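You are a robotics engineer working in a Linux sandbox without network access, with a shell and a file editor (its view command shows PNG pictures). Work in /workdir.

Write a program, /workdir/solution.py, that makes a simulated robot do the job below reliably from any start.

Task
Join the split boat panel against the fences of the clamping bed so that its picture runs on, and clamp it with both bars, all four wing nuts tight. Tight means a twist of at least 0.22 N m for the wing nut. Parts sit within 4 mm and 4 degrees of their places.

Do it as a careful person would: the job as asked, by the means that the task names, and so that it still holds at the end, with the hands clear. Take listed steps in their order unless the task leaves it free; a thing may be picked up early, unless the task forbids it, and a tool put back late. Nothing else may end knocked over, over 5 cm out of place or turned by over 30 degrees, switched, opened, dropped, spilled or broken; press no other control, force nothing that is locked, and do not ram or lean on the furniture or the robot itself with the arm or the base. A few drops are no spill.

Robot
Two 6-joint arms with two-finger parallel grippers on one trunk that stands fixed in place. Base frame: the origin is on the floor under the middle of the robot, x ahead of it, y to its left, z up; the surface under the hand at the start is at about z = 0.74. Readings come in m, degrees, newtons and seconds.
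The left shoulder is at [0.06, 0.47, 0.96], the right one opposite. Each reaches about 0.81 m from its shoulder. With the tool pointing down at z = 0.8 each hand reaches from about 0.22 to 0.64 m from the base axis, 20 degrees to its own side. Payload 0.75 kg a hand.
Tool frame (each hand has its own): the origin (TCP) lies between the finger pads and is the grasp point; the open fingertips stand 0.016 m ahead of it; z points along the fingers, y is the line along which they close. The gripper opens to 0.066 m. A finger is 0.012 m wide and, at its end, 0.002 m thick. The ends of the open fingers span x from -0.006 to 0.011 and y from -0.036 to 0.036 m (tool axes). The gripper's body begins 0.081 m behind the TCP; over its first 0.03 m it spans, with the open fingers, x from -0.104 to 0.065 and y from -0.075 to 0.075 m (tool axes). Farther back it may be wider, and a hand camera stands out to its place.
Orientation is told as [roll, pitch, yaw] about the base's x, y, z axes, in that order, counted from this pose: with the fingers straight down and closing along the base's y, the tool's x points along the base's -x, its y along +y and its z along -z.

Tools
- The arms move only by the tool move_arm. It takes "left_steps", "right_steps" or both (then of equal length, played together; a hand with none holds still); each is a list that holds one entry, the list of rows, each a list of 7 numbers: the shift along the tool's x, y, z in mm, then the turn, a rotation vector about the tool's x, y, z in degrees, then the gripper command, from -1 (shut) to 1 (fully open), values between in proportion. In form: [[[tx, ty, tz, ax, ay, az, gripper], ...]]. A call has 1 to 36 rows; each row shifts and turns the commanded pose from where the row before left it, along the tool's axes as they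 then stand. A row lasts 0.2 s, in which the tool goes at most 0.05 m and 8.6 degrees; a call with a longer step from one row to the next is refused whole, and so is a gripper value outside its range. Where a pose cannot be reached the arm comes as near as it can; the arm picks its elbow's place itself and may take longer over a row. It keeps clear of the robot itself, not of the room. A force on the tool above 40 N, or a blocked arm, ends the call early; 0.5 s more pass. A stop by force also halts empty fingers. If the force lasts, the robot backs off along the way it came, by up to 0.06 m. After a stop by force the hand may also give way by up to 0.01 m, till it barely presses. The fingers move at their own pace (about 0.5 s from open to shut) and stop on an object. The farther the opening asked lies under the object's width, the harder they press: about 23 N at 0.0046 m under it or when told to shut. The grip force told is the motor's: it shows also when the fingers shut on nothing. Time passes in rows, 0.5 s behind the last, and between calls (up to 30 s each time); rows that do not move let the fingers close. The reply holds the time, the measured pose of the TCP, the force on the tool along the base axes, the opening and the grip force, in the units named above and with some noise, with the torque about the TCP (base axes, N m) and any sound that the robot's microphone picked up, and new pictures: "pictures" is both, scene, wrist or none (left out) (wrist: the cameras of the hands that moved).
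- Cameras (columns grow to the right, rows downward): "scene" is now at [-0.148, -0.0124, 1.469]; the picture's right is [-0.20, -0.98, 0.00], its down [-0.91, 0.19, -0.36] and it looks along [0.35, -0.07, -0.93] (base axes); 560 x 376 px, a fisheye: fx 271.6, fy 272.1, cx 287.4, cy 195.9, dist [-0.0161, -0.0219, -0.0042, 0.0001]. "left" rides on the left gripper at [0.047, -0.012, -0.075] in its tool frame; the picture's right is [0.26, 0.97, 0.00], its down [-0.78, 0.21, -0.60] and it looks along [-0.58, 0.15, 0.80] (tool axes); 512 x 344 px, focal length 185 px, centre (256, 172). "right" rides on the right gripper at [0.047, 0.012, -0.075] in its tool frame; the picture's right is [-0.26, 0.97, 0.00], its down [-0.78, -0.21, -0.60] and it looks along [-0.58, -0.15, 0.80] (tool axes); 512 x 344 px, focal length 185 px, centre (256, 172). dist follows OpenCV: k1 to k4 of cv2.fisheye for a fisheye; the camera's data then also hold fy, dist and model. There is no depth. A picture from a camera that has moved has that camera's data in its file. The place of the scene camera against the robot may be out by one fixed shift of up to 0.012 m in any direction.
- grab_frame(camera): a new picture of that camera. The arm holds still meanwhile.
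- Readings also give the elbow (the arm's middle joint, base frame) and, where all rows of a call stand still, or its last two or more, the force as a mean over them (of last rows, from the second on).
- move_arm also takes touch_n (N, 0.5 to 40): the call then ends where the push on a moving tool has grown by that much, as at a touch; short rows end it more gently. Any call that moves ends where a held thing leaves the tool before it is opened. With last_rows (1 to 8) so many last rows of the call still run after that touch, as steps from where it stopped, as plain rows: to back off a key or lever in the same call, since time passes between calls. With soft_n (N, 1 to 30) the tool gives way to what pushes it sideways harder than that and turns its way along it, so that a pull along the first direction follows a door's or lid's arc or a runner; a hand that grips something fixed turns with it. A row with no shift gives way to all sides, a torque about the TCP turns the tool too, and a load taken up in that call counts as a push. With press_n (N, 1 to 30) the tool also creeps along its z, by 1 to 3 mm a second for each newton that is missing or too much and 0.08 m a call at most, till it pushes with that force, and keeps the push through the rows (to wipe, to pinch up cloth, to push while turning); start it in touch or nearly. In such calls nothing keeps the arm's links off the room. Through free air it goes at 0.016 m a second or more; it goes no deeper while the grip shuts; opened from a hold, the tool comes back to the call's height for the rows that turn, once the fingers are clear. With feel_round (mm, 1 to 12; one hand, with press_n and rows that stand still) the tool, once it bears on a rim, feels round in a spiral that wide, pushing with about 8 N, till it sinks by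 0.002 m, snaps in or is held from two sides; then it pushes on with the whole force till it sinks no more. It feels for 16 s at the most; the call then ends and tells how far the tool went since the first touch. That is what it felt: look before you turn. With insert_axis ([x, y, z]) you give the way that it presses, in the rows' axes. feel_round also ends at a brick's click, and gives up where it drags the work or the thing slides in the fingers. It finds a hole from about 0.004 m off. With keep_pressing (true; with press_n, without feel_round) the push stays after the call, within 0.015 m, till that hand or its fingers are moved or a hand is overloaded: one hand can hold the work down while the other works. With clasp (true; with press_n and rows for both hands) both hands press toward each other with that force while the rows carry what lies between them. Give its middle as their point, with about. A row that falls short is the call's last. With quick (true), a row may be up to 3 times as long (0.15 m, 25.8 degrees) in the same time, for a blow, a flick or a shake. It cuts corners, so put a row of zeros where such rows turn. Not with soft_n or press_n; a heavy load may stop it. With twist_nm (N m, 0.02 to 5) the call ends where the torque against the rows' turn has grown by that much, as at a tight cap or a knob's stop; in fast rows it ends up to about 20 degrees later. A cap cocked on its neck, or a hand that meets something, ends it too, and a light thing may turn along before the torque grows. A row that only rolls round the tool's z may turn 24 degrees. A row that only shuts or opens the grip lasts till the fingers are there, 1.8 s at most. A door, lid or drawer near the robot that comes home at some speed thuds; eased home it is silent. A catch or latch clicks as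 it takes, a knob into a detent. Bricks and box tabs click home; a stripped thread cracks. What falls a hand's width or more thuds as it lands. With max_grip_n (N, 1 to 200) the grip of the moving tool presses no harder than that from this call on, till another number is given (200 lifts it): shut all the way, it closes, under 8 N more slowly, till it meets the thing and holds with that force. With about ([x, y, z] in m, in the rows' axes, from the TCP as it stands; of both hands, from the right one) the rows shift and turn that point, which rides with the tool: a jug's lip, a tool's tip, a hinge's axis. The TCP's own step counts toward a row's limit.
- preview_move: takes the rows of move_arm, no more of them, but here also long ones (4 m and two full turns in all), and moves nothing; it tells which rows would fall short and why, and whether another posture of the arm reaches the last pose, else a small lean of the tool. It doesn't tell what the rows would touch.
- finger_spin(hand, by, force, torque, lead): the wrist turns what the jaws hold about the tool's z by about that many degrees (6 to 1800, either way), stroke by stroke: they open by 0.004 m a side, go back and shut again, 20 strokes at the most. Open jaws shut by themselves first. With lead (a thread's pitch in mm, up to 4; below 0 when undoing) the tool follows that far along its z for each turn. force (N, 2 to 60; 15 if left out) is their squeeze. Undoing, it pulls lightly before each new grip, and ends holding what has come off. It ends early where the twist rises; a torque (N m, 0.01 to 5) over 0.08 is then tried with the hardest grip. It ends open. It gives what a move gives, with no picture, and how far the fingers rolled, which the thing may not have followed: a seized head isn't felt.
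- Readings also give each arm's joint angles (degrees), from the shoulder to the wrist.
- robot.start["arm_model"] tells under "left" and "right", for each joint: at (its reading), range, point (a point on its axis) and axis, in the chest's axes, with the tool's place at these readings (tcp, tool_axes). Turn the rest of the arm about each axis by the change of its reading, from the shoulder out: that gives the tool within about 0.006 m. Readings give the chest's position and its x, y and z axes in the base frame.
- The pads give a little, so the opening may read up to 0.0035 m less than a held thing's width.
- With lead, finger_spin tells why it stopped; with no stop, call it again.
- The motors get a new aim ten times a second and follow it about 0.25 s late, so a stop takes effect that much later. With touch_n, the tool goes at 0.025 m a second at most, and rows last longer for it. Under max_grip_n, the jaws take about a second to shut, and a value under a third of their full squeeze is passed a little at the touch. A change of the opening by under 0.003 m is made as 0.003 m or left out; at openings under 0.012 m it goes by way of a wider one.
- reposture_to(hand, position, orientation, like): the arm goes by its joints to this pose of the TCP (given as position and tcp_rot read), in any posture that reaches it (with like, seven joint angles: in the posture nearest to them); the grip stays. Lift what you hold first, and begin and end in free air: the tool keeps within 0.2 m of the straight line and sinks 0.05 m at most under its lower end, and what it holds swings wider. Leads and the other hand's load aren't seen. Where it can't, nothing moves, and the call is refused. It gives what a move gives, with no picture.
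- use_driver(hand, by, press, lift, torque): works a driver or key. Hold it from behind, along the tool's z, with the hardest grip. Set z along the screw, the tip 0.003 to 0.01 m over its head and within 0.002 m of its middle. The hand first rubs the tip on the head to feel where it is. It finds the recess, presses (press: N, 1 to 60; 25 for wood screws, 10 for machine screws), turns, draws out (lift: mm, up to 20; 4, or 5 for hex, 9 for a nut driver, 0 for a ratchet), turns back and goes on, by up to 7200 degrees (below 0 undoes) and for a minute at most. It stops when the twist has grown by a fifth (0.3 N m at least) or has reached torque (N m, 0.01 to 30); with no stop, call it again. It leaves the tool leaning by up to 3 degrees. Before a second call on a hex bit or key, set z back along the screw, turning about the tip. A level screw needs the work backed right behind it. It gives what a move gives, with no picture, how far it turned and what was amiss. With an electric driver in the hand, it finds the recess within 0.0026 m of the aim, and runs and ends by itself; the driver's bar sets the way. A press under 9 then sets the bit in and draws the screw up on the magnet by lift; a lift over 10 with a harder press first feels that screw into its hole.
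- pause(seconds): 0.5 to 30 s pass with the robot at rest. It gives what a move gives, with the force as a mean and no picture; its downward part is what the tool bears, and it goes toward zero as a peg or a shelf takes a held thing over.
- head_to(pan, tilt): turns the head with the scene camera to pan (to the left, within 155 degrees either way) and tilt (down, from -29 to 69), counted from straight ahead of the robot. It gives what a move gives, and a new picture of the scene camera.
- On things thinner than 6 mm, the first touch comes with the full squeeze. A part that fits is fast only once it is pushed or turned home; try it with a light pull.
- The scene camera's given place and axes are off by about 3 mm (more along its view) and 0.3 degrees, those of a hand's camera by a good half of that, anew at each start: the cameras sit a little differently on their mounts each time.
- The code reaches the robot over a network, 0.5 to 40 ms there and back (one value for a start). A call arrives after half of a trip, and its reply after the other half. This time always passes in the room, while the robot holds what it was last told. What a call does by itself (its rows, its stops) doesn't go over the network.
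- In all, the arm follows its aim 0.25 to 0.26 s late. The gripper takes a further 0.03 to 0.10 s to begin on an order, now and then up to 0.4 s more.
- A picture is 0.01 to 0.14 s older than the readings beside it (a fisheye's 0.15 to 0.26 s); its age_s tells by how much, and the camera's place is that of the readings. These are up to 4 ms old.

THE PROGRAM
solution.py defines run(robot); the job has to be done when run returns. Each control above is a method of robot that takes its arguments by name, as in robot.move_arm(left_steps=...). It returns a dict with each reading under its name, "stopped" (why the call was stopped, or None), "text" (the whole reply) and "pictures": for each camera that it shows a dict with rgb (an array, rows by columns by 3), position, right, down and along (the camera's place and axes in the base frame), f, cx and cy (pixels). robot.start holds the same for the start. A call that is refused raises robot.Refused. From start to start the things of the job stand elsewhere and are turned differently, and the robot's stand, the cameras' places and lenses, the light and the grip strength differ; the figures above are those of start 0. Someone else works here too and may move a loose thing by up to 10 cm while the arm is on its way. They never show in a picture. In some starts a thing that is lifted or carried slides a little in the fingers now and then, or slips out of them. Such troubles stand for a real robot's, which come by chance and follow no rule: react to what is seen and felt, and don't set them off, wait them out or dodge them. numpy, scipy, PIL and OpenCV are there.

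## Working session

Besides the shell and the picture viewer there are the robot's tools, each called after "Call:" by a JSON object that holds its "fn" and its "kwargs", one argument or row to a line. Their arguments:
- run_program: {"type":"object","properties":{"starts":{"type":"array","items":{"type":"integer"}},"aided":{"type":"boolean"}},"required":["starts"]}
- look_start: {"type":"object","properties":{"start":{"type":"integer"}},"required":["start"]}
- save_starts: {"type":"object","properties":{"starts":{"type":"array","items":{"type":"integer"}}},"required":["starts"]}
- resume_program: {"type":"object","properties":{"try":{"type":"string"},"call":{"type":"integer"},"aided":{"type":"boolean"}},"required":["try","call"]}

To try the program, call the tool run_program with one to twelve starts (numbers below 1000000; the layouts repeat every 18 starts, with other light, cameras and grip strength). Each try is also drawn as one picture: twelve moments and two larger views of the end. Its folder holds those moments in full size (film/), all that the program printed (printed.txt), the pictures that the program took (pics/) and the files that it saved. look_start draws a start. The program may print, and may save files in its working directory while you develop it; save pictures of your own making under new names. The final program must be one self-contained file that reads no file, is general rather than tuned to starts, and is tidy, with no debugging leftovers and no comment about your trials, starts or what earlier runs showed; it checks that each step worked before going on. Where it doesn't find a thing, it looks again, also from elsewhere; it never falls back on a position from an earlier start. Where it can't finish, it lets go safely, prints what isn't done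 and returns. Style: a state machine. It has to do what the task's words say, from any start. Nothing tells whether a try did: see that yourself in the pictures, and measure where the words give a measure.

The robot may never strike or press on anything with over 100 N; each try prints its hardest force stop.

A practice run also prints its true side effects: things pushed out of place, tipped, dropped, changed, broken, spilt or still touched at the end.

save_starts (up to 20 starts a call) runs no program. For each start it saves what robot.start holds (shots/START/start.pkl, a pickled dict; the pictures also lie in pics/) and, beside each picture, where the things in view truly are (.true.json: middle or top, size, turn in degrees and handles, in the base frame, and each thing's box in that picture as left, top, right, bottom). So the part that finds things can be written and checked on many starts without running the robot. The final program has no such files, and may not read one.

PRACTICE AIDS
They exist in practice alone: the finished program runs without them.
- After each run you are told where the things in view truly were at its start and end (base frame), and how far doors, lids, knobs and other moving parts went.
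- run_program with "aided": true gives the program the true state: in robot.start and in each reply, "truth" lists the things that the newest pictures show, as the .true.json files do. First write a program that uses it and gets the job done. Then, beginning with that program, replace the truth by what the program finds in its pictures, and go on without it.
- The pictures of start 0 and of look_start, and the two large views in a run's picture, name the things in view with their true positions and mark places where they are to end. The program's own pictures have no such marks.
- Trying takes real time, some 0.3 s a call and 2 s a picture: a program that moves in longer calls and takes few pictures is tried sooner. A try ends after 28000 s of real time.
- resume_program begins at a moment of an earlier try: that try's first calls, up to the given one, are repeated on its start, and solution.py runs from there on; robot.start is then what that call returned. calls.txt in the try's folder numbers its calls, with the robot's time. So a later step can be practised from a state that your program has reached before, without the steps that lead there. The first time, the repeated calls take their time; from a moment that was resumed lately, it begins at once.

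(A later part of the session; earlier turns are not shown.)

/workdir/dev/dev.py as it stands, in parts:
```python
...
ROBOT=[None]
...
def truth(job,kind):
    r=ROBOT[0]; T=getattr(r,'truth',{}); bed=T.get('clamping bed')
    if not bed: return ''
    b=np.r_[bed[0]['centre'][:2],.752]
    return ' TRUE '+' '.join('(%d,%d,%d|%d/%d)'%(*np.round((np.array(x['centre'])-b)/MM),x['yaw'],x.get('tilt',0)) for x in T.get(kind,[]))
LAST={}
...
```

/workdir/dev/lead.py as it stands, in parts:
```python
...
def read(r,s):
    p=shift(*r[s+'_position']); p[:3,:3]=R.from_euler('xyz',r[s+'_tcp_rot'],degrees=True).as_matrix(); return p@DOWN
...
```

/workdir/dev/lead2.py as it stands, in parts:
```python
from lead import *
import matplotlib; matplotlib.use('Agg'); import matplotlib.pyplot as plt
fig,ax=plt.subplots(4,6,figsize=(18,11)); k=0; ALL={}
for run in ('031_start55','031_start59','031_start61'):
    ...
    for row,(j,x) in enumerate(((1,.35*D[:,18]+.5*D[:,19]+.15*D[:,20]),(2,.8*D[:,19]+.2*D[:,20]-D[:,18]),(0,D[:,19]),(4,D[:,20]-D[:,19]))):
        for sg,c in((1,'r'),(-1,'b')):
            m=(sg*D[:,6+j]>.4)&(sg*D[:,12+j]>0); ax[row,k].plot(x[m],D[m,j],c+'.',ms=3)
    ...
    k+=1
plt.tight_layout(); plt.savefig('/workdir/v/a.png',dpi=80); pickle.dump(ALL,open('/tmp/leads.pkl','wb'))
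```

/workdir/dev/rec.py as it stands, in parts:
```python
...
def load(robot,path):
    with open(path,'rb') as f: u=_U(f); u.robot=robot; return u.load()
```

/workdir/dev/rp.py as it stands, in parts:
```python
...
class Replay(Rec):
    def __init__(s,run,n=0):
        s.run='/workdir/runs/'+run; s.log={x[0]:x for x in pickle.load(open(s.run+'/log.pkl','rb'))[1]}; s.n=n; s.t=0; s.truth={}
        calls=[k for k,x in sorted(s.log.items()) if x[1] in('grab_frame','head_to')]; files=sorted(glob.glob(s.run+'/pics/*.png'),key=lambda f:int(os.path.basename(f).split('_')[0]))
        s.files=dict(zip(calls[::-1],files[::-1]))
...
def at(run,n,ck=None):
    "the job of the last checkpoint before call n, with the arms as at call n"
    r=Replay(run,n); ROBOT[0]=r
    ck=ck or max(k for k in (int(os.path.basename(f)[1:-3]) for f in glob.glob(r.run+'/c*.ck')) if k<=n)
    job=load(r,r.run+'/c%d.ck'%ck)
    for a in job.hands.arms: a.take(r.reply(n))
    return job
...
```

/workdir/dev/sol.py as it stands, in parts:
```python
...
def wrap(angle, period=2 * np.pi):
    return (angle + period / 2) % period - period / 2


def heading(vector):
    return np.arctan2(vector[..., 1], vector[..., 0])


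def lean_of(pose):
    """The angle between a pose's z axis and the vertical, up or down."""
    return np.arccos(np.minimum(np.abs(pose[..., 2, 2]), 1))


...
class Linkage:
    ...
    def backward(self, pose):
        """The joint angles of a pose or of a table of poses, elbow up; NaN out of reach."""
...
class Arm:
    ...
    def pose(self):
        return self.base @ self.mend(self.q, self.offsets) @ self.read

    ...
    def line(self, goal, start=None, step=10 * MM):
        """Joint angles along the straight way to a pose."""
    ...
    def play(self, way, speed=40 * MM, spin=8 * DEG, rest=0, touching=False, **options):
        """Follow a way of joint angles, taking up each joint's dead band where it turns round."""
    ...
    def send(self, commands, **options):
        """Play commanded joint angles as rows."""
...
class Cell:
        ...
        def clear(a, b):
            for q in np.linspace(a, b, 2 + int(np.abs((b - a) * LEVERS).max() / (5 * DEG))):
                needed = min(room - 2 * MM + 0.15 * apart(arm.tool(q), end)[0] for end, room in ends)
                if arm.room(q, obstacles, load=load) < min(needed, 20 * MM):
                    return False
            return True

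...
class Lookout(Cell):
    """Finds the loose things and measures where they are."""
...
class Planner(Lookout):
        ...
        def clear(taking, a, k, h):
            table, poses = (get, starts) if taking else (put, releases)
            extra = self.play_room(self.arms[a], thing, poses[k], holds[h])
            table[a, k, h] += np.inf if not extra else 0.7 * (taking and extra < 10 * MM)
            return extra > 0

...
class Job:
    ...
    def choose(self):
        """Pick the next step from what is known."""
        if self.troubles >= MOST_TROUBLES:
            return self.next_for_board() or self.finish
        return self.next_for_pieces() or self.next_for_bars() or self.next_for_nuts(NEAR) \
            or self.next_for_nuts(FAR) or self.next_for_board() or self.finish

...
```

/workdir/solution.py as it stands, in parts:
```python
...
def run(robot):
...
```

View /workdir/v/a.png

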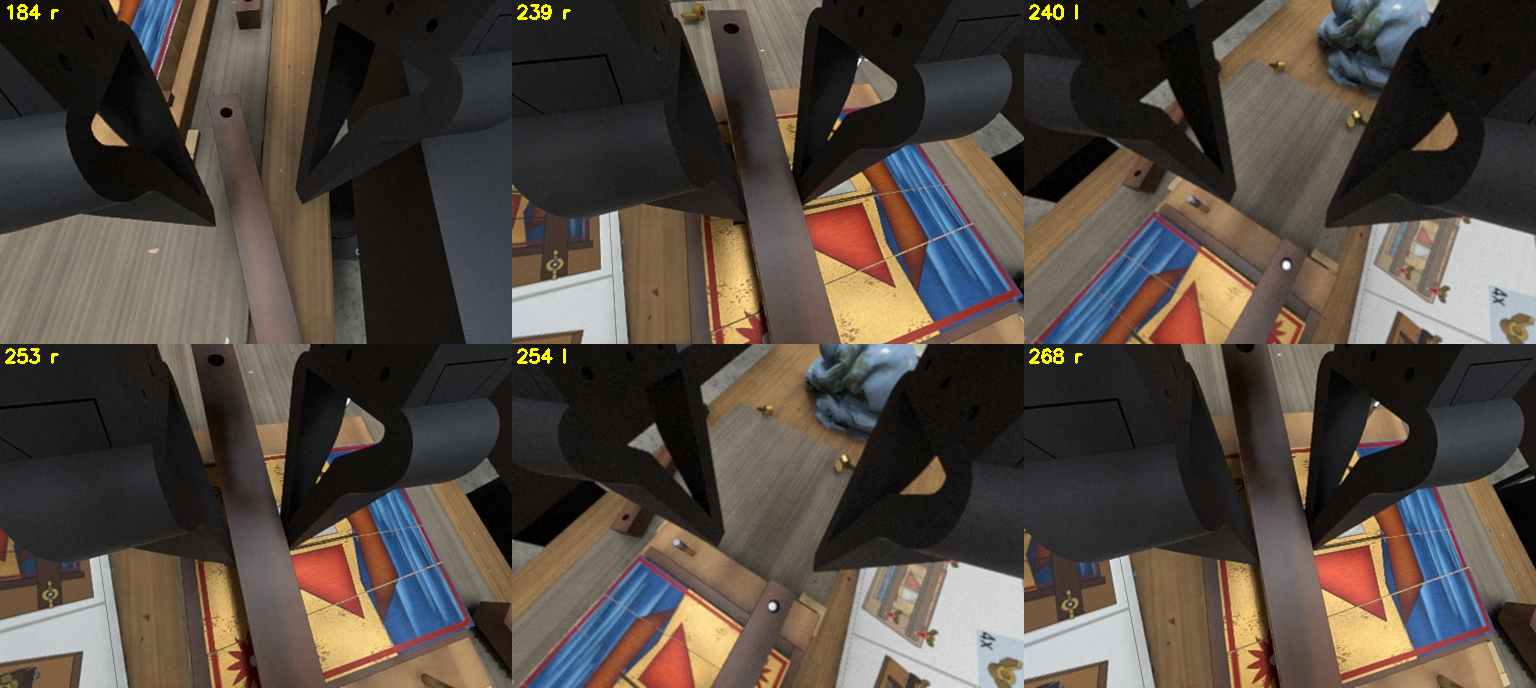

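```bash
cd /workdir/dev; cat > plot.py <<'E'
import numpy as np, cv2
def panel(series,xr,yr,title='',w=300,h=220,ystep=1):
    im=np.full((h,w,3),255,np.uint8); f=lambda x,y:(int((x-xr[0])/(xr[1]-xr[0])*w),int(h-(y-yr[0])/(yr[1]-yr[0])*h))
    for y in np.arange(np.ceil(yr[0]/ystep)*ystep,yr[1],ystep): cv2.line(im,f(xr[0],y),f(xr[1],y),(120,)*3 if abs(y)<1e-9 else (220,)*3)
    for xs,ys,c in series:
        for x,y in zip(xs,ys):
            if np.isfinite(x+y): cv2.circle(im,f(x,y),1,c,-1)
    cv2.putText(im,title,(3,12),0,.4,(0,0,0)); cv2.rectangle(im,(0,0),(w-1,h-1),(0,0,0)); return im
def grid(rows): cv2.imwrite('/workdir/v/a.png',np.vstack([np.hstack(r) for r in rows]))
E
python3 - <<'E'
s=open('lead2.py').read()
s=s.replace("import matplotlib; matplotlib.use('Agg'); import matplotlib.pyplot as plt","from plot import *").replace("fig,ax=plt.subplots(4,6,figsize=(18,11));","G=[[],[],[],[]];")
a=s.index("        for sg,c in"); b=s.index("    k+=1")
s=s[:a]+"""        G[row].append(panel([(x[m],D[m,j],c) for sg,c in((1,(0,0,255)),(-1,(255,0,0))) for m in [(sg*D[:,6+j]>.4)&(sg*D[:,12+j]>0)]],(-.1,.6) if j!=4 else (-.2,.2),(-3.5,3),'%s %s j%d'%(run[-2:],s,j),260))
"""+s[b:]
s=s.replace("plt.tight_layout(); plt.savefig('/workdir/v/a.png',dpi=80);","grid(G);")
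open('lead2.py','w').write(s)
E
python3 lead2.py
```

```text
(no output)
```

View /workdir/v/a.png

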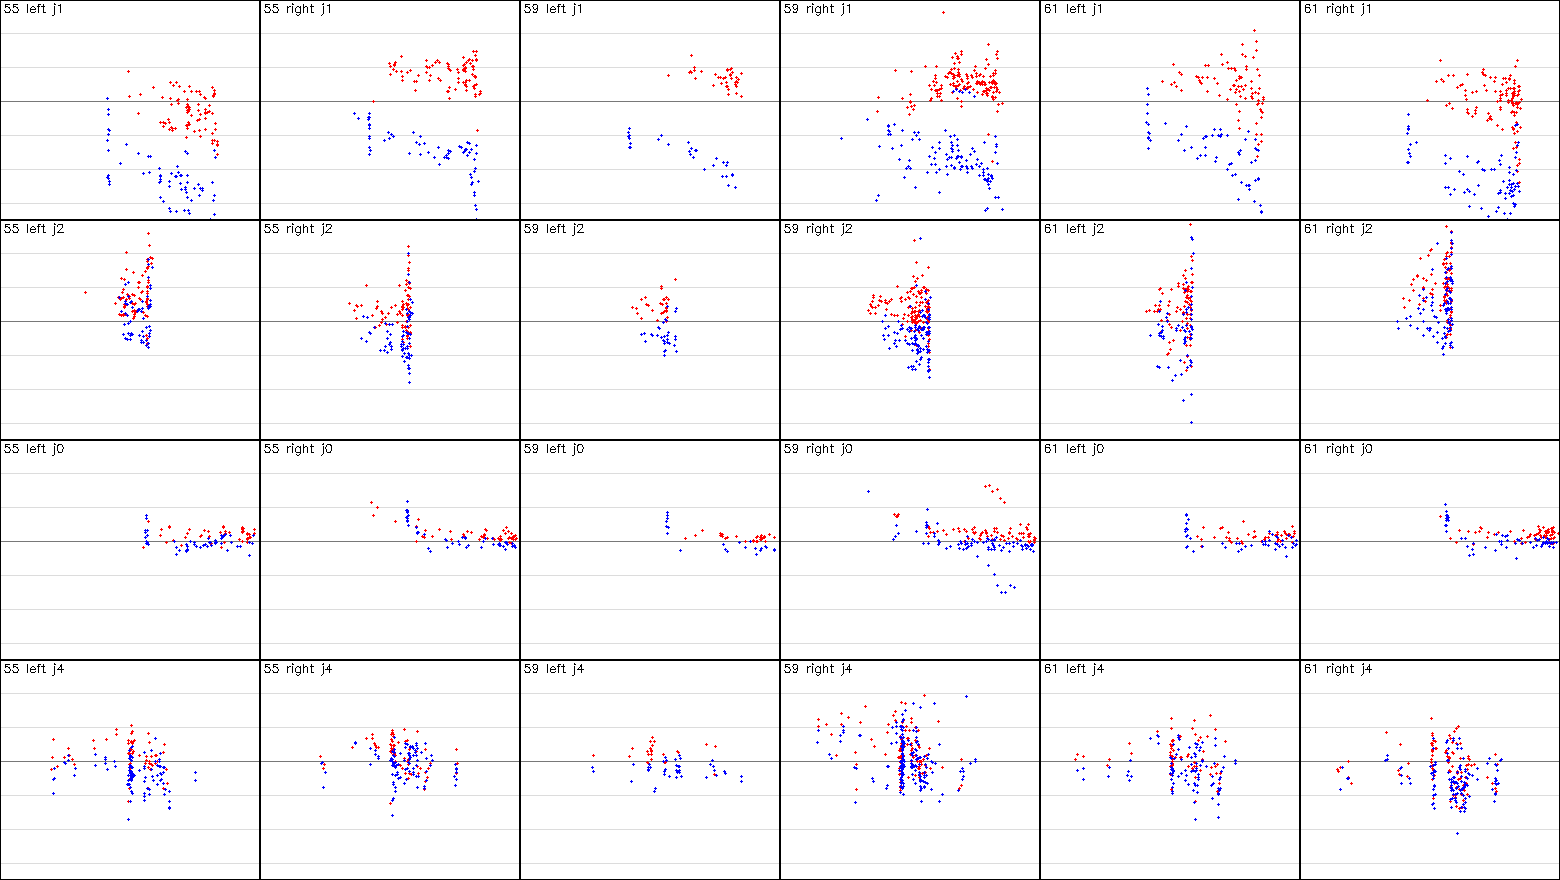

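```bash
cd /workdir; cat > solution.py <<'E'
import sys; sys.path.insert(0,'/workdir/dev')
import dev,re
from dev import *
def run(robot):
    sys.stdout=open('out.txt','w',buffering=1)
    np.set_printoptions(precision=2,suppress=True,linewidth=200)
    arm=Arm(robot,'right'); o=Arm(robot,'left')
    for a in (o,arm): a.play([a.linkage.backward(aim(a.linkage.shoulder + (0.3, 0, 0.05), 0, 0))],rest=1)
    def show(t): print('%-22s'%t,'q',arm.q[:5]/DEG,'lead',(arm.command-arm.q)[:5]/DEG)
    E=np.eye(6)*DEG
    arm.play([np.array((30,42,41,-10,75,-30))*DEG],rest=1); show('arrive')
    for k in range(2): arm.send([arm.command]*4); show('rest')
    for n in (1,2,4,8):
        for d in (-2.2,2.2,-2.2,2.2):
            arm.send([*np.linspace(arm.command,arm.command+E[1]*d,n+1),arm.command+E[1]*d]); show('shoulder %.1f in %d'%(d,n))
    for d in [.3]*8+[-.3]*10:
        arm.send([arm.command,arm.command+E[2]*d,arm.command+E[2]*d]); show('elbow %.1f'%d)
    W=E[2]-.5*E[1]-.5*E[4]
    for d in [.5]*8+[-.5]*10:
        arm.send([arm.command,arm.command+W*d,arm.command+W*d]); show('weak %.1f'%d)
    for d in [.1]*8+[-.1]*10:
        arm.send([arm.command,arm.command+E[4]*d,arm.command+E[4]*d]); show('wrist %.1f'%d)
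E
```

```text
(no output)
```

Call:
{"fn": "run_program", "kwargs": {
  "starts": [68]
}}

```text
start 68: the program ran to its end; ended at 83 s after 75 calls; force stops 0; side effects: none; picture: runs/037_start68/film.png
truly, at the start (base frame, m): sun piece middle [0.528, -0.333, 0.762], turned -90.0 degrees; red sail piece middle [0.537, 0.146, 0.762], turned -91.0 degrees; white sail piece middle [0.528, -0.25, 0.762], turned -90.0 degrees; sprig piece middle [0.535, 0.222, 0.762], turned 93.0 degrees; clamping bar middle [0.314, 0.175, 0.753], turned 90.0 degrees; clamping bar middle [0.339, -0.253, 0.761], turned 76.0 degrees; wing nut middle [0.531, 0.338, 0.761], turned 101.0 degrees; wing nut middle [0.514, -0.437, 0.761], turned 21.0 degrees; wing nut middle [0.415, 0.347, 0.761], turned -48.0 degrees; wing nut middle [0.463, -0.41, 0.764], turned -90.0 degrees; clamp work board middle [0.493, -0.045, 0.749], turned -90.0 degrees; clamping bed middle [0.523, -0.045, 0.786], turned -90.0 degrees; blue work t-shirt middle [0.532, 0.502, 0.784], its own corners (two of the hem, then the upper outer ends) [[0.626, 0.51, 0.744], [0.522, 0.483, 0.742], [0.613, 0.631, 0.752], [0.601, 0.443, 0.741]], the middle of its top edge [0.422, 0.534, 0.744], 12% lying open
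truly, at the end (base frame, m): sun piece middle [0.528, -0.333, 0.762], turned -90.0 degrees; red sail piece middle [0.537, 0.146, 0.762], turned -91.0 degrees; white sail piece middle [0.528, -0.25, 0.762], turned -90.0 degrees; sprig piece middle [0.535, 0.222, 0.762], turned 93.0 degrees; clamping bar middle [0.314, 0.175, 0.753], turned 90.0 degrees; clamping bar middle [0.339, -0.253, 0.761], turned 76.0 degrees; wing nut middle [0.531, 0.338, 0.761], turned 101.0 degrees; wing nut middle [0.514, -0.437, 0.761], turned 21.0 degrees; wing nut middle [0.415, 0.347, 0.761], turned -48.0 degrees; wing nut middle [0.463, -0.41, 0.764], turned -90.0 degrees; clamp leaflet middle [0.799, -0.091, 0.873], turned -82.0 degrees; blue work t-shirt middle [0.532, 0.502, 0.784], its own corners (two of the hem, then the upper outer ends) [[0.626, 0.51, 0.744], [0.522, 0.483, 0.742], [0.613, 0.631, 0.752], [0.601, 0.443, 0.741]], the middle of its top edge [0.422, 0.534, 0.744], 12% lying open; clamping bed middle [0.523, -0.045, 0.786], turned -90.0 degrees; clamp work board middle [0.493, -0.045, 0.749], turned -90.0 degrees
```

```bash
cd /workdir; cat runs/036_start68/out.txt
```

```text
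cat: runs/036_start68/out.txt: No such file or directory
```

```bash
cd /workdir; ls runs | tail -4; cat runs/037_start68/out.txt
```

```text
033_start69
034_start69
035_start69
037_start68
arrive                 q [ 30.5   42.23  41.16 -10.39  75.43] lead [ 0.27  0.56 -0.48 -0.83 -0.29]
rest                   q [ 30.5   42.27  41.08 -10.38  75.48] lead [ 0.27  0.52 -0.39 -0.84 -0.34]
rest                   q [ 30.5   42.27  41.08 -10.38  75.48] lead [ 0.27  0.52 -0.39 -0.84 -0.34]
shoulder -2.2 in 1     q [ 30.54  42.24  41.02 -10.63  75.41] lead [ 0.23 -1.65 -0.33 -0.59 -0.27]
shoulder 2.2 in 1      q [ 30.55  42.57  40.57 -10.76  75.56] lead [ 0.22  0.22  0.11 -0.46 -0.43]
shoulder -2.2 in 1     q [ 30.64  42.67  39.39 -10.75  76.28] lead [ 0.13 -2.08  1.3  -0.47 -1.14]
shoulder 2.2 in 1      q [ 30.6   42.65  40.02 -10.67  75.51] lead [ 0.17  0.14  0.67 -0.55 -0.37]
shoulder -2.2 in 2     q [ 30.64  42.72  40.28 -10.7   75.55] lead [ 0.13 -2.13  0.4  -0.52 -0.41]
shoulder 2.2 in 2      q [ 30.62  42.78  40.29 -10.7   75.33] lead [ 0.15  0.01  0.39 -0.52 -0.19]
shoulder -2.2 in 2     q [ 30.64  42.75  40.38 -10.71  75.64] lead [ 0.13 -2.17  0.31 -0.51 -0.5 ]
shoulder 2.2 in 2      q [ 30.6   42.87  41.51 -10.54  74.91] lead [ 0.17 -0.08 -0.82 -0.68  0.23]
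shoulder -2.2 in 4     q [ 30.6   42.74  40.53 -10.49  75.64] lead [ 0.18 -2.15  0.16 -0.73 -0.5 ]
shoulder 2.2 in 4      q [ 30.63  42.62  40.67 -10.68  75.16] lead [ 0.14  0.17  0.01 -0.54 -0.02]
shoulder -2.2 in 4     q [ 30.59  42.64  40.46 -10.52  75.31] lead [ 0.18 -2.05  0.23 -0.7  -0.17]
shoulder 2.2 in 4      q [ 30.59  42.59  40.59 -10.43  75.43] lead [ 0.18  0.2   0.1  -0.79 -0.29]
shoulder -2.2 in 8     q [ 30.58  42.56  40.49 -10.52  75.58] lead [ 0.19 -1.97  0.2  -0.7  -0.44]
shoulder 2.2 in 8      q [ 30.52  42.56  40.71 -10.46  75.26] lead [ 0.26  0.23 -0.02 -0.76 -0.12]
shoulder -2.2 in 8     q [ 30.53  42.45  40.28 -10.53  75.39] lead [ 0.25 -1.86  0.41 -0.69 -0.25]
shoulder 2.2 in 8      q [ 30.48  42.46  41.55 -10.5   74.44] lead [ 0.29  0.33 -0.87 -0.72  0.7 ]
elbow 0.3              q [ 30.5   42.45  41.57 -10.64  74.82] lead [ 0.28  0.33 -0.59 -0.58  0.32]
elbow 0.3              q [ 30.53  42.59  41.15 -10.55  75.31] lead [ 0.25  0.2   0.14 -0.68 -0.17]
elbow 0.3              q [ 30.5   42.55  41.25 -10.63  75.2 ] lead [ 0.27  0.24  0.34 -0.59 -0.06]
elbow 0.3              q [ 30.55  42.63  41.4  -10.7   75.42] lead [ 0.23  0.16  0.48 -0.52 -0.28]
elbow 0.3              q [ 30.54  42.59  42.02 -10.7   75.41] lead [ 0.24  0.2   0.16 -0.52 -0.27]
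elbow 0.3              q [ 30.54  42.72  42.35 -10.68  75.09] lead [ 0.24  0.07  0.14 -0.54  0.05]
elbow 0.3              q [ 30.52  42.76  42.93 -10.49  74.77] lead [ 0.26  0.03 -0.14 -0.73  0.37]
elbow 0.3              q [ 30.55  42.76  43.49 -10.72  74.7 ] lead [ 0.22  0.03 -0.41 -0.5   0.44]
elbow -0.3             q [ 30.52  42.73  43.04 -10.5   75.42] lead [ 0.25  0.06 -0.25 -0.73 -0.28]
elbow -0.3             q [ 30.53  42.69  43.11 -10.51  74.88] lead [ 0.24  0.1  -0.62 -0.71  0.26]
elbow -0.3             q [ 30.54  42.67  42.86 -10.53  75.17] lead [ 0.23  0.12 -0.67 -0.69 -0.03]
elbow -0.3             q [ 30.55  42.72  42.5  -10.52  75.1 ] lead [ 0.23  0.07 -0.62 -0.7   0.04]
elbow -0.3             q [ 30.54  42.79  41.88 -10.49  75.43] lead [ 0.24  0.   -0.3  -0.73 -0.29]
elbow -0.3             q [ 30.54  42.66  41.66 -10.55  75.3 ] lead [ 0.23  0.13 -0.37 -0.67 -0.16]
elbow -0.3             q [ 30.55  42.65  41.15 -10.56  75.47] lead [ 0.22  0.14 -0.16 -0.66 -0.33]
elbow -0.3             q [ 30.55  42.87  40.09 -10.51  75.86] lead [ 0.22 -0.08  0.59 -0.71 -0.72]
elbow -0.3             q [ 30.55  42.88  40.06 -10.51  75.89] lead [ 0.22 -0.09  0.32 -0.71 -0.75]
elbow -0.3             q [ 30.58  42.85  40.01 -10.56  75.69] lead [ 0.2  -0.06  0.07 -0.66 -0.55]
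weak 0.5               q [ 30.58  42.83  40.75 -10.56  74.96] lead [ 0.19 -0.29 -0.17 -0.66 -0.07]
weak 0.5               q [ 30.58  42.83  40.75 -10.56  74.96] lead [ 0.19 -0.54  0.33 -0.66 -0.32]
weak 0.5               q [ 30.57  42.86  40.85 -10.57  74.83] lead [ 0.2  -0.83  0.74 -0.66 -0.44]
weak 0.5               q [ 30.58  43.    41.66 -10.58  74.46] lead [ 0.2  -1.21  0.43 -0.64 -0.32]
weak 0.5               q [ 30.59  42.97  42.57 -10.67  73.98] lead [ 0.18 -1.43  0.02 -0.55 -0.09]
weak 0.5               q [ 30.59  43.    42.51 -10.67  74.  ] lead [ 0.19 -1.71  0.57 -0.55 -0.36]
weak 0.5               q [ 30.59  43.    42.51 -10.67  74.  ] lead [ 0.19 -1.96  1.07 -0.55 -0.61]
weak 0.5               q [ 30.57  42.87  43.71 -10.68  73.29] lead [ 0.21 -2.08  0.37 -0.54 -0.15]
weak -0.5              q [ 30.57  42.87  43.71 -10.68  73.29] lead [ 0.21 -1.83 -0.13 -0.54  0.1 ]
weak -0.5              q [ 30.57  42.92  43.6  -10.72  73.59] lead [ 0.2  -1.63 -0.51 -0.5   0.05]
weak -0.5              q [ 30.57  42.95  43.38 -10.62  73.67] lead [ 0.2  -1.41 -0.79 -0.6   0.22]
weak -0.5              q [ 30.55  42.93  42.45 -10.6   74.05] lead [ 0.23 -1.14 -0.36 -0.62  0.09]
weak -0.5              q [ 30.56  42.88  41.67 -10.64  74.38] lead [ 0.21 -0.84 -0.09 -0.58  0.01]
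weak -0.5              q [ 30.59  42.75  41.36 -10.71  74.56] lead [ 0.19 -0.47 -0.28 -0.51  0.08]
weak -0.5              q [ 30.59  42.75  41.36 -10.71  74.56] lead [ 0.19 -0.22 -0.78 -0.51  0.33]
weak -0.5              q [ 30.56  42.81  40.74 -10.68  74.96] lead [ 0.21 -0.02 -0.65 -0.54  0.18]
weak -0.5              q [ 30.55  42.82  40.47 -10.62  75.13] lead [ 0.22  0.22 -0.88 -0.6   0.26]
weak -0.5              q [ 30.54  42.8   39.54 -10.61  75.56] lead [ 0.24  0.48 -0.46 -0.61  0.08]
wrist 0.1              q [ 30.54  42.8   39.54 -10.61  75.56] lead [ 0.24  0.48 -0.46 -0.61  0.18]
wrist 0.1              q [ 30.53  42.84  39.48 -10.6   75.59] lead [ 0.24  0.45 -0.4  -0.62  0.25]
wrist 0.1              q [ 30.53  42.84  39.48 -10.6   75.59] lead [ 0.24  0.45 -0.4  -0.62  0.35]
wrist 0.1              q [ 30.59  43.2   38.77 -10.55  76.67] lead [ 0.19  0.09  0.31 -0.67 -0.63]
wrist 0.1              q [ 30.6   43.22  38.73 -10.59  76.71] lead [ 0.17  0.07  0.36 -0.63 -0.57]
wrist 0.1              q [ 30.58  43.21  38.75 -10.54  76.62] lead [ 0.19  0.08  0.33 -0.68 -0.38]
wrist 0.1              q [ 30.59  43.26  38.63 -10.67  76.71] lead [ 0.18  0.02  0.45 -0.55 -0.37]
wrist 0.1              q [ 30.59  43.26  38.63 -10.67  76.71] lead [ 0.18  0.02  0.45 -0.55 -0.27]
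wrist -0.1             q [ 30.58  43.24  38.67 -10.67  76.69] lead [ 0.19  0.04  0.42 -0.55 -0.35]
wrist -0.1             q [ 30.56  43.23  38.82 -10.62  76.84] lead [ 0.21  0.06  0.27 -0.6  -0.6 ]
wrist -0.1             q [ 30.57  43.14  38.96 -10.68  76.51] lead [ 0.2   0.15  0.13 -0.54 -0.37]
wrist -0.1             q [ 30.57  43.14  38.96 -10.68  76.51] lead [ 0.2   0.15  0.13 -0.54 -0.47]
wrist -0.1             q [ 30.57  43.14  38.96 -10.68  76.51] lead [ 0.2   0.15  0.13 -0.54 -0.57]
wrist -0.1             q [ 30.54  43.27  38.69 -10.57  76.18] lead [ 0.23  0.02  0.4  -0.65 -0.34]
wrist -0.1             q [ 30.56  43.41  38.62 -10.67  76.21] lead [ 0.21 -0.12  0.46 -0.55 -0.47]
wrist -0.1             q [ 30.58  43.47  38.89 -10.7   75.74] lead [ 0.19 -0.19  0.19 -0.52 -0.1 ]
wrist -0.1             q [ 30.58  43.47  38.89 -10.7   75.74] lead [ 0.19 -0.19  0.19 -0.52 -0.2 ]
wrist -0.1             q [ 30.58  43.47  38.89 -10.7   75.74] lead [ 0.19 -0.19  0.19 -0.52 -0.3 ]
```

```bash
cd /workdir; for d in runs/031_*; do echo "== $d"; grep -n 'guide asked\|grip change\|Trouble\|track clamping' $d/out.txt | grep -B2 -A1 'guide asked ([-0-9.]*,[-0-9.]*,[67][0-9].[0-9]|-*[89][0-9]' | grep 'guide asked ([-0-9.]*,-*[0-9]\.\|Trouble' | sed 's/^[0-9]*[:-]//; s/  */ /g' | cut -c1-130 | head -14; done
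```

```text
== runs/031_start54
 232 407 guide asked (55.0,0.0,63.0|-90.0/0.0) got (54.4,0.9,51.6|-89.9/0.6) F [ 19.3 -14.3 1.1] tw -0.14
 233 409 guide asked (55.0,0.0,48.0|-90.0/0.0) got (55.8,0.4,50.6|-89.7/0.3) F [1.4 0. 7.2] tw -0.04
 279 478 guide asked (-55.0,0.0,63.0|90.0/0.0) got (-51.5,-3.5,80.3|90.4/1.5) F [ 2.5 -0.5 20.1] tw -0.01
 280 480 guide asked (-55.0,0.0,91.0|90.0/0.0) got (-54.5,-0.1,87.1|89.9/0.5) F [-0.2 -0.2 -7.3] tw 0.06
 292 491 guide asked (-54.4,0.0,63.0|90.0/0.0) got (-54.7,-0.8,67.0|90.1/0.3) F [ 1.5 -1.7 5.1] tw 0.08
 293 493 guide asked (-55.0,0.0,48.0|90.0/0.0) got (-54.2,-0.8,52.1|90.1/0.2) F [ 1.9 -1.6 6.6] tw 0.00
== runs/031_start55
 217 415 guide asked (55.0,0.0,63.0|-90.0/0.0) got (56.1,-0.9,63.4|-89.9/0.3) F [ 3. -1.8 3.9] tw -0.01
 218 417 guide asked (55.0,0.0,48.0|-90.0/0.0) got (56.2,-1.2,50.9|-89.9/0.4) F [ 4.7 -4.1 6.9] tw 0.02
 250 469 guide asked (-55.0,0.0,63.0|-90.0/0.0) got (-56.2,0.3,64.1|-90.2/0.3) F [2.3 3.1 3.8] tw -0.04
 251 471 guide asked (-55.0,0.0,48.0|-90.0/0.0) got (-55.8,0.3,52.0|-89.9/0.2) F [1.3 2.1 6.5] tw -0.04
== runs/031_start57
 248 452 guide asked (54.8,0.0,63.0|90.0/1.4) got (56.4,1.4,70.4|90.1/1.5) F [-23. -12.9 -0.1] tw -0.02
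 249 454 guide asked (54.5,0.0,91.0|90.0/3.0) got (55.4,-0.1,87.9|89.6/2.4) F [26.3 15. -4.1] tw -0.07
 261 466 guide asked (55.3,0.0,63.0|90.0/1.4) got (56.1,1.4,72.6|90.0/2.1) F [-23.7 -13.4 1.7] tw 0.05
 262 467 guide asked (54.5,0.0,91.0|90.0/3.0) got (55.5,-0.1,91.5|89.8/3.0) F [25.4 14.7 -4.3] tw -0.08
 274 480 guide asked (54.2,0.0,63.0|90.0/1.4) got (55.2,1.1,68.3|90.0/1.6) F [-21.6 -12.4 0.9] tw 0.03
 275 482 guide asked (54.5,0.0,91.0|90.0/3.0) got (54.6,-0.4,87.5|89.7/2.6) F [21.9 12.1 -5.3] tw -0.03
 289 495 guide asked (55.1,0.5,63.0|90.0/1.4) got (57.2,2.4,80.2|90.0/2.2) F [-26.1 -17.2 10.5] tw 0.02
 290 497 guide asked (54.5,0.0,91.0|90.0/3.0) got (54.7,-0.3,83.2|89.9/2.6) F [26.6 14.6 -4.7] tw -0.06
 301 508 guide asked (54.5,-0.5,63.0|90.0/1.4) got (55.8,1.8,72.4|90.1/2.3) F [-23.3 -14.1 0.9] tw -0.04
 302 509 guide asked (54.5,0.0,91.0|90.0/3.0) got (54.2,0.9,92.4|90.1/3.2) F [22. 13.6 -4.2] tw -0.05
 316 522 guide asked (54.5,0.5,63.0|90.0/1.4) got (54.5,1.3,72.2|90.1/1.9) F [-15. -7.8 2.6] tw 0.01
 317 524 guide asked (54.5,0.0,91.0|90.0/3.0) got (52.6,-2.2,87.8|90.2/2.8) F [25.4 15.8 -4.8] tw -0.04
 330 537 guide asked (55.1,-0.5,63.0|90.0/1.4) got (56.0,0.9,59.7|90.2/1.4) F [-21.6 -11.7 0.7] tw -0.07
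 331 538 guide asked (55.0,0.0,48.0|90.0/0.0) got (56.4,2.0,52.7|90.0/0.6) F [-19.2 -11.8 6.4] tw -0.07
== runs/031_start58
 234 433 guide asked (55.0,0.0,63.0|-90.0/0.0) got (54.5,1.8,69.7|-90.0/0.9) F [10. 8.6 11.8] tw -0.01
 235 435 guide asked (55.0,0.0,91.0|-90.0/0.0) got (49.2,-0.5,75.6|-90.3/1.2) F [ 1.8 5.9 -17.1] tw -0.21
 249 448 guide asked (55.6,0.0,63.0|-90.0/0.0) got (57.1,1.3,81.6|-89.9/1.2) F [3.5 3.7 6. ] tw -0.08
 250 449 guide asked (55.0,0.0,91.0|-90.0/0.0) got (56.3,0.6,104.4|-89.8/1.4) F [ 0.6 1.2 -6.6] tw 0.02
 263 463 guide asked (54.4,0.0,63.0|-90.0/0.0) got (55.1,0.8,72.4|-90.0/0.5) F [0.5 6.5 6.4] tw -0.27
 264 465 guide asked (55.0,0.0,91.0|-90.0/0.0) got (54.7,-3.1,81.0|-90.1/0.7) F [ 5.8 12.1 -11.7] tw -0.44
== runs/031_start59
 257 449 guide asked (55.0,0.0,63.0|-90.0/0.0) got (56.3,0.9,73.9|-89.9/0.7) F [-4.1 -2. 2.4] tw -0.10
 258 451 guide asked (55.0,0.0,91.0|-90.0/0.0) got (57.1,0.6,98.0|-89.8/0.5) F [-3.2 -2.3 -6.4] tw 0.04
 271 463 guide asked (55.6,0.0,63.0|-90.0/0.0) got (55.9,0.7,65.8|-89.7/0.2) F [3.6 2. 2.1] tw -0.06
 272 465 guide asked (55.0,0.0,48.0|-90.0/0.0) got (55.6,0.6,52.2|-89.7/0.2) F [3.9 1. 3. ] tw -0.06
 305 520 guide asked (-55.0,0.0,63.0|-90.0/0.0) got (-56.2,-0.4,62.4|-90.2/0.6) F [-2.9 -3. 2.3] tw 0.06
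 306 522 guide asked (-55.0,0.0,48.0|-90.0/0.0) got (-55.7,0.8,50.1|-90.3/0.2) F [2.2 2.3 4.9] tw 0.02
== runs/031_start61
 250 465 guide asked (54.8,-0.0,63.0|-90.0/1.4) got (54.9,-0.2,69.9|-90.0/1.6) F [-20.9 11.6 1.7] tw 0.01
 251 466 guide asked (54.5,-0.0,91.0|-90.0/3.0) got (53.1,-0.5,91.7|-90.0/2.4) F [ 23.7 -13.4 -5. ] tw 0.08
 265 480 guide asked (55.3,-0.0,63.0|-90.0/1.4) got (60.2,-3.6,80.5|-89.8/2.7) F [-19.8 12. 8.9] tw 0.02
 266 481 guide asked (54.5,-0.0,91.0|-90.0/3.0) got (56.3,0.1,85.2|-89.7/2.7) F [ 24.1 -13.3 -4.5] tw 0.07
 277 491 guide asked (54.2,0.0,63.0|-90.0/1.4) got (56.2,-0.5,71.0|-89.9/2.1) F [-20.5 10. 2. ] tw -0.00
 278 493 guide asked (54.5,-0.0,91.0|-90.0/3.0) got (55.4,-0.3,93.2|-89.8/3.1) F [ 23.1 -12.1 -4.9] tw 0.00
 292 506 guide asked (55.1,0.5,63.0|-90.0/1.4) got (55.8,0.2,62.9|-89.6/1.4) F [-18.5 9. 1.8] tw -0.06
 293 508 guide asked (55.0,0.0,48.0|-90.0/0.0) got (56.7,-0.8,50.5|-89.7/0.5) F [-21.5 12.7 4.6] tw -0.07
 325 558 guide asked (-55.0,0.0,63.0|-90.0/0.0) got (-55.8,0.2,68.3|-89.7/0.3) F [3.8 4.7 4.7] tw 0.00
 326 560 guide asked (-55.0,0.0,91.0|-90.0/0.0) got (-57.9,-1.5,84.3|-89.6/1.0) F [-1.1 0.2 -8.5] tw 0.06
 340 574 guide asked (-54.4,-0.0,63.0|-90.0/0.0) got (-55.5,0.6,63.9|-90.0/0.3) F [-10.3 -10.4 1.3] tw 0.04
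 341 576 guide asked (-55.0,0.0,48.0|-90.0/0.0) got (-55.4,1.0,51.2|-89.8/0.2) F [-5.7 -5.4 2.3] tw 0.01
== runs/031_start62
== runs/031_start63
 305 528 guide asked (53.6,0.0,62.8|90.0/8.1) got (51.3,-0.8,75.5|89.7/16.8) F [-24.7 -9.7 -0.3] tw -0.07
 306 530 guide asked (51.9,0.0,90.5|90.0/18.0) got (52.5,1.1,93.1|90.0/18.3) F [24.6 8.9 -3.9] tw -0.07
 320 542 guide asked (54.2,0.0,62.8|90.0/8.1) got (55.1,-1.0,66.8|89.3/19.1) F [26.9 9.2 2.9] tw -0.06
 321 543 guide asked (55.0,0.0,48.0|90.0/0.0) got (55.1,-1.1,66.7|89.4/19.0) F [25.7 9.5 3.4] tw -0.08
 354 593 guide asked (-55.0,0.0,63.0|-90.0/0.0) got (-53.5,-0.7,68.1|-90.6/0.4) F [-16. -8.3 0.3] tw -0.09
 355 594 guide asked (-55.0,0.0,91.0|-90.0/0.0) got (-55.6,0.5,93.3|-90.1/0.5) F [-2.2 -0.9 -6.9] tw -0.01
 368 606 guide asked (-54.4,-0.0,63.0|-90.0/0.0) got (-55.9,0.3,61.4|-88.9/0.4) F [-21.6 -12.4 -0.7] tw -0.06
 369 608 guide asked (-55.0,0.0,48.0|-90.0/0.0) got (-55.2,0.8,50.1|-88.9/0.4) F [0.2 0.3 5.5] tw -0.18
== runs/031_start65
 347 628 guide asked (53.8,0.0,62.9|90.0/6.8) got (53.4,-0.4,74.9|89.8/14.3) F [-10.7 -5.1 1.1] tw 0.02
 348 629 guide asked (52.4,0.0,90.7|90.0/15.0) got (51.4,-0.6,86.0|90.0/14.7) F [24.2 13. -4.4] tw 0.06
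 362 641 guide asked (54.4,0.0,62.9|90.0/6.8) got (54.0,0.9,76.8|89.7/16.6) F [-14.7 -8.7 1.7] tw -0.14
 363 643 guide asked (52.4,0.0,90.7|90.0/15.0) got (57.9,1.7,106.6|89.9/16.2) F [15.6 9.5 -2. ] tw 0.06
 377 656 guide asked (53.3,0.0,62.9|90.0/6.8) got (51.2,-0.4,75.7|89.8/14.4) F [-10.4 -6. 0.9] tw -0.19
 378 657 guide asked (52.4,0.0,90.7|90.0/15.0) got (50.7,0.9,85.2|90.3/14.6) F [22.5 13.8 -5.7] tw 0.05
 389 668 guide asked (54.1,0.5,62.9|90.0/6.8) got (55.0,0.6,79.9|90.3/16.6) F [5.1 3.1 3. ] tw 0.12
 390 669 guide asked (52.4,0.0,90.7|90.0/15.0) got (53.9,-0.3,90.7|89.7/15.3) F [-1.2 -0.6 -7. ] tw -0.04
 404 682 guide asked (53.5,-0.5,62.9|90.0/6.8) got (50.9,-1.7,75.7|90.4/14.3) F [-0.7 -1.2 3.1] tw 0.03
 405 684 guide asked (52.4,0.0,90.7|90.0/15.0) got (51.5,-2.6,85.5|89.9/14.5) F [12.8 7. -6. ] tw 0.06
 418 696 guide asked (53.5,0.5,62.9|90.0/6.8) got (53.1,0.6,72.1|89.8/13.6) F [-16.7 -9.7 2.3] tw 0.08
 419 697 guide asked (52.4,0.0,90.7|90.0/15.0) got (50.8,1.3,82.8|90.0/14.4) F [19.1 11.1 -6.7] tw -0.04
 433 711 guide asked (54.1,-0.5,62.9|90.0/6.8) got (53.4,-2.0,78.6|90.2/15.9) F [-8.9 -4.8 1.9] tw 0.08
 434 713 guide asked (52.4,0.0,90.7|90.0/15.0) got (52.1,-0.6,89.4|90.0/14.8) F [21.7 12. -6.2] tw 0.05
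== runs/031_start66
 247 482 guide asked (55.0,0.0,63.0|90.0/0.0) got (56.9,0.3,62.0|90.0/0.4) F [2.5 3.8 3. ] tw -0.08
 248 484 guide asked (55.0,0.0,48.0|90.0/0.0) got (57.1,1.1,52.8|90.2/0.7) F [-0.7 1.4 6.4] tw 0.01
 280 528 guide asked (-55.0,0.0,63.0|90.0/0.0) got (-56.0,-0.4,66.5|90.1/0.3) F [1.8 1.7 3.7] tw -0.02
 281 530 guide asked (-55.0,0.0,48.0|90.0/0.0) got (-55.7,-0.4,51.3|90.1/0.3) F [1.6 2.7 3.9] tw -0.02
== runs/031_start68
 242 434 guide asked (54.8,-0.0,63.0|-90.0/1.4) got (54.6,-1.0,60.3|-90.2/1.4) F [-17.5 -9.2 -1.5] tw 0.11
 243 435 guide asked (55.0,0.0,48.0|-90.0/0.0) got (55.3,-0.3,53.7|-90.3/0.4) F [-12.5 -6.5 3. ] tw 0.04
== runs/031_start69
 199 355 guide asked (55.0,0.0,63.0|-90.0/0.0) got (55.0,-0.5,66.8|-90.1/0.3) F [3.6 3. 2.3] tw 0.06
 200 357 guide asked (55.0,0.0,48.0|-90.0/0.0) got (53.7,-0.5,51.9|-90.0/0.5) F [-10.2 -6.5 2.4] tw 0.10
 233 410 guide asked (-55.0,0.0,63.0|-90.0/0.0) got (-54.4,1.7,62.7|-89.9/0.1) F [2.3 3.4 3. ] tw -0.04
 234 412 guide asked (-55.0,0.0,48.0|-90.0/0.0) got (-54.5,1.5,49.4|-89.9/0.1) F [1.5 3.2 6.3] tw -0.04
```

```bash
cd /workdir/dev; cat > hov.py <<'E'
from rp import *
import io,contextlib,copy
np.set_printoptions(precision=1,suppress=True,linewidth=200)
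mg=Lookout.measure_grip; OUT=[]
def both(s,arm,helped=False):
    r=ROBOT[0]
    if helped:
        n=r.n; g=arm.load.grip; b=(s.base,[a.base for a in s.arms])
        try: mg(s,arm,False); own=arm.pose@arm.load.grip; so=LAST['fit'].share
        except Trouble: own=None
        r.n=n; arm.load.grip=g; s.base=b[0]
        for a,x in zip(s.arms,b[1]): a.base=x
    mg(s,arm,helped)
    if helped and own is not None:
        p=arm.pose@arm.load.grip; T=r.truth; bed=np.r_[T['clamping bed'][0]['centre'][:2],.752]
        t=min(T['clamping bar'],key=lambda x:np.linalg.norm(np.array(x['centre'])-bed-p[:3,3])); c=np.array(t['centre'])-bed
        f=lambda p:'%s yaw %.1f pitch %.1f'%((p[:3,3]-c)/MM,wrap(heading(p[:3,0])-np.pi/2,np.pi)/DEG,np.arcsin(p[2,0]*np.sign(p[1,0]))/DEG)
        OUT.append('%s %d lean %d own %s s%.2f | helped %s s%.2f | true yaw %s tilt %s %s'%(r.run[-2:],r.n,lean_of(arm.pose)/DEG,f(own),so,f(p),LAST['fit'].share,t['yaw']%180-90,t.get('tilt'),{k:v for k,v in t.items() if k in('size',)}))
Lookout.measure_grip=both
for st,n in ((54,232),(54,279),(55,217),(55,250),(57,248),(58,234),(59,257),(59,305),(61,250),(61,325),(63,354),(66,247),(66,280),(68,242),(69,199),(69,233)):
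    with contextlib.redirect_stdout(io.StringIO()):
        run='031_start%d'%st; ck=max(k for k in (int(os.path.basename(f)[1:-3]) for f in glob.glob('/workdir/runs/%s/c*.ck'%run)) if k<=n)
        job=at(run,ck,ck); r=ROBOT[0]; dev.save=lambda *a:None
        for k in range(1,ck): 
            x=r.log[k][3]
            if x.get('truth') and r.log[k][1]=='grab_frame':
                t=x['truth']; t=t['things'] if isinstance(t,dict) else t
                for nm in {y['name'] for y in t}: r.truth[nm]=[y for y in t if y['name']==nm]
        try: job.choose()()
        except Exception as e: OUT.append(repr(e))
    print('\n'.join(OUT[:3])); OUT.clear()
E
time python3 hov.py
```

```text
54 225 lean 19 own [0.3 4.4 0.3] yaw -0.2 pitch 0.8 s0.32 | helped [0.4 0.7 0.9] yaw -0.4 pitch 1.8 s0.57 | true yaw 0.0 tilt 2 {'size': [0.266, 0.026, 0.02]}
54 270 lean 20 own [-0.6  2.1 -0.1] yaw 0.2 pitch -0.8 s0.47 | helped [-0.1  0.4  1.5] yaw 0.4 pitch -1.0 s0.37 | true yaw 0.0 tilt 0 {'size': [0.266, 0.026, 0.02]}
54 283 lean 19 own [-0.2  1.   0.3] yaw -0.3 pitch 0.9 s0.48 | helped [0.1 0.2 1.5] yaw -0.1 pitch 0.5 s0.40 | true yaw 0.0 tilt 2 {'size': [0.266, 0.026, 0.02]}
55 208 lean 30 own [0.6 1.2 2. ] yaw 0.4 pitch -0.2 s0.38 | helped [0.3 0.6 0.9] yaw 0.4 pitch 0.6 s0.43 | true yaw 0.0 tilt 1 {'size': [0.266, 0.026, 0.02]}
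55 241 lean 11 own [-0.9  4.1  0.5] yaw 0.2 pitch 1.0 s0.18 | helped [-0.5  1.   1.8] yaw -0.4 pitch 2.4 s0.49 | true yaw 0.0 tilt 2 {'size': [0.266, 0.026, 0.02]}
57 239 lean 35 own [0.9 0.4 1.2] yaw -1.0 pitch 2.2 s0.38 | helped [1.1 0.5 1.5] yaw -1.1 pitch 2.3 s0.48 | true yaw -1.0 tilt 5 {'size': [0.266, 0.026, 0.02]}
57 252 lean 32 own [0.  0.2 2.4] yaw -0.2 pitch -0.1 s0.40 | helped [-0.1  0.2  2.3] yaw -0.5 pitch 0.1 s0.40 | true yaw 0.0 tilt 2 {'size': [0.266, 0.026, 0.02]}
57 265 lean 32 own [ 0.4 -1.8  1.5] yaw -0.4 pitch 0.3 s0.35 | helped [ 0.4 -0.2  1.9] yaw -0.5 pitch -0.1 s0.37 | true yaw 0.0 tilt 3 {'size': [0.266, 0.026, 0.02]}
58 225 lean 10 own [-0.8 -9.8 -1. ] yaw -0.3 pitch 1.7 s0.38 | helped [0.8 1.2 4.5] yaw 0.8 pitch -2.2 s0.48 | true yaw 0.0 tilt 0 {'size': [0.266, 0.026, 0.02]}
58 240 lean 11 own [ 2.4 -1.2  5.6] yaw -1.7 pitch -4.4 s0.38 | helped [1.5 1.1 1.9] yaw -0.9 pitch -7.1 s0.38 | true yaw -1.0 tilt 7 {'size': [0.266, 0.026, 0.02]}
58 254 lean 19 own [-2.4 -1.5  0.6] yaw 0.3 pitch -4.0 s0.39 | helped [-1.   7.6  5.2] yaw 0.4 pitch -4.4 s0.31 | true yaw 0.0 tilt 4 {'size': [0.266, 0.026, 0.02]}
59 248 lean 23 own [1.4 5.4 1.9] yaw -0.3 pitch -0.1 s0.29 | helped [1.2 1.8 1. ] yaw -0.5 pitch 0.9 s0.53 | true yaw -2.0 tilt 1 {'size': [0.266, 0.026, 0.02]}
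59 262 lean 22 own [0.4 1.4 0.8] yaw 0.3 pitch 0.4 s0.35 | helped [0.3 1.7 0.9] yaw 0.3 pitch 0.3 s0.56 | true yaw -1.0 tilt 0 {'size': [0.266, 0.026, 0.02]}
59 296 lean 9 own [0.3 0.6 0.3] yaw 0.1 pitch -0.1 s0.68 | helped [ 0.3 -0.5  0.5] yaw 0.2 pitch 0.1 s0.58 | true yaw -1.0 tilt 0 {'size': [0.266, 0.026, 0.02]}
61 241 lean 41 own [0.4 1.8 1.2] yaw -0.1 pitch 0.1 s0.38 | helped [0.5 0.6 1.1] yaw -0.1 pitch 1.2 s0.54 | true yaw 0.0 tilt 3 {'size': [0.266, 0.026, 0.02]}
61 256 lean 42 own [ 0.2  3.  -0.5] yaw 0.2 pitch -1.6 s0.39 | helped [0.6 0.6 1.1] yaw 0.3 pitch -0.4 s0.52 | true yaw 0.0 tilt 3 {'size': [0.266, 0.026, 0.02]}
61 268 lean 41 own [ 0.   2.1 -0.4] yaw -0.1 pitch 0.5 s0.42 | helped [0.1 0.3 0.1] yaw 0.0 pitch 1.7 s0.52 | true yaw 0.0 tilt 3 {'size': [0.266, 0.026, 0.02]}
61 316 lean 19 own [-1.3 -7.8 -1.4] yaw -0.8 pitch 2.5 s0.18 | helped [-0.5  2.1  1.8] yaw -0.5 pitch 0.7 s0.37 | true yaw 0.0 tilt 1 {'size': [0.266, 0.026, 0.02]}
61 331 lean 19 own [-0.2 -1.   0.8] yaw -0.2 pitch 3.8 s0.14 | helped [-0.1  0.6  1.2] yaw -0.1 pitch 3.4 s0.38 | true yaw 0.0 tilt 3 {'size': [0.266, 0.026, 0.02]}
63 345 lean 17 own [-1.  -9.8 -0.4] yaw -0.3 pitch 1.6 s0.36 | helped [-0.9  0.   0.6] yaw 0.5 pitch -1.5 s0.58 | true yaw 0.0 tilt 178 {'size': [0.266, 0.026, 0.02]}
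63 359 lean 18 own [-1.3 -7.  -2.3] yaw -0.8 pitch 6.5 s0.48 | helped [-0.9  0.1  0. ] yaw -0.7 pitch 4.9 s0.61 | true yaw -1.0 tilt 175 {'size': [0.266, 0.026, 0.02]}
66 238 lean 19 own [ 0.5 -6.8  0.3] yaw 0.1 pitch 0.6 s0.39 | helped [ 0.9 -0.4  1.7] yaw 0.6 pitch -1.1 s0.52 | true yaw 1.0 tilt 1 {'size': [0.266, 0.026, 0.02]}
66 271 lean 0 own [-0.7  1.9 -0.1] yaw 0.3 pitch 0.2 s0.83 | helped [-0.5  0.9 -0.1] yaw 0.0 pitch 0.3 s0.74 | true yaw 0.0 tilt 2 {'size': [0.266, 0.026, 0.02]}
68 233 lean 28 own [ 0.1 -6.2 -0.3] yaw -0.4 pitch 0.6 s0.44 | helped [ 0.5 -0.2  1.2] yaw -0.0 pitch -2.0 s0.49 | true yaw 0.0 tilt 4 {'size': [0.266, 0.026, 0.02]}
69 190 lean 9 own [-0.4 -1.9  0.8] yaw -0.4 pitch -0.1 s0.49 | helped [-0.4 -0.1  1.2] yaw -0.4 pitch -0.3 s0.61 | true yaw 0.0 tilt 1 {'size': [0.266, 0.026, 0.02]}
69 224 lean 9 own [-1.1  1.3 -0.9] yaw 0.0 pitch 0.2 s0.70 | helped [-1.   0.4 -0.9] yaw -0.1 pitch 0.3 s0.62 | true yaw 0.0 tilt 1 {'size': [0.266, 0.026, 0.02]}
real	1m50.552s
user	1m50.316s
sys	0m3.319s
```

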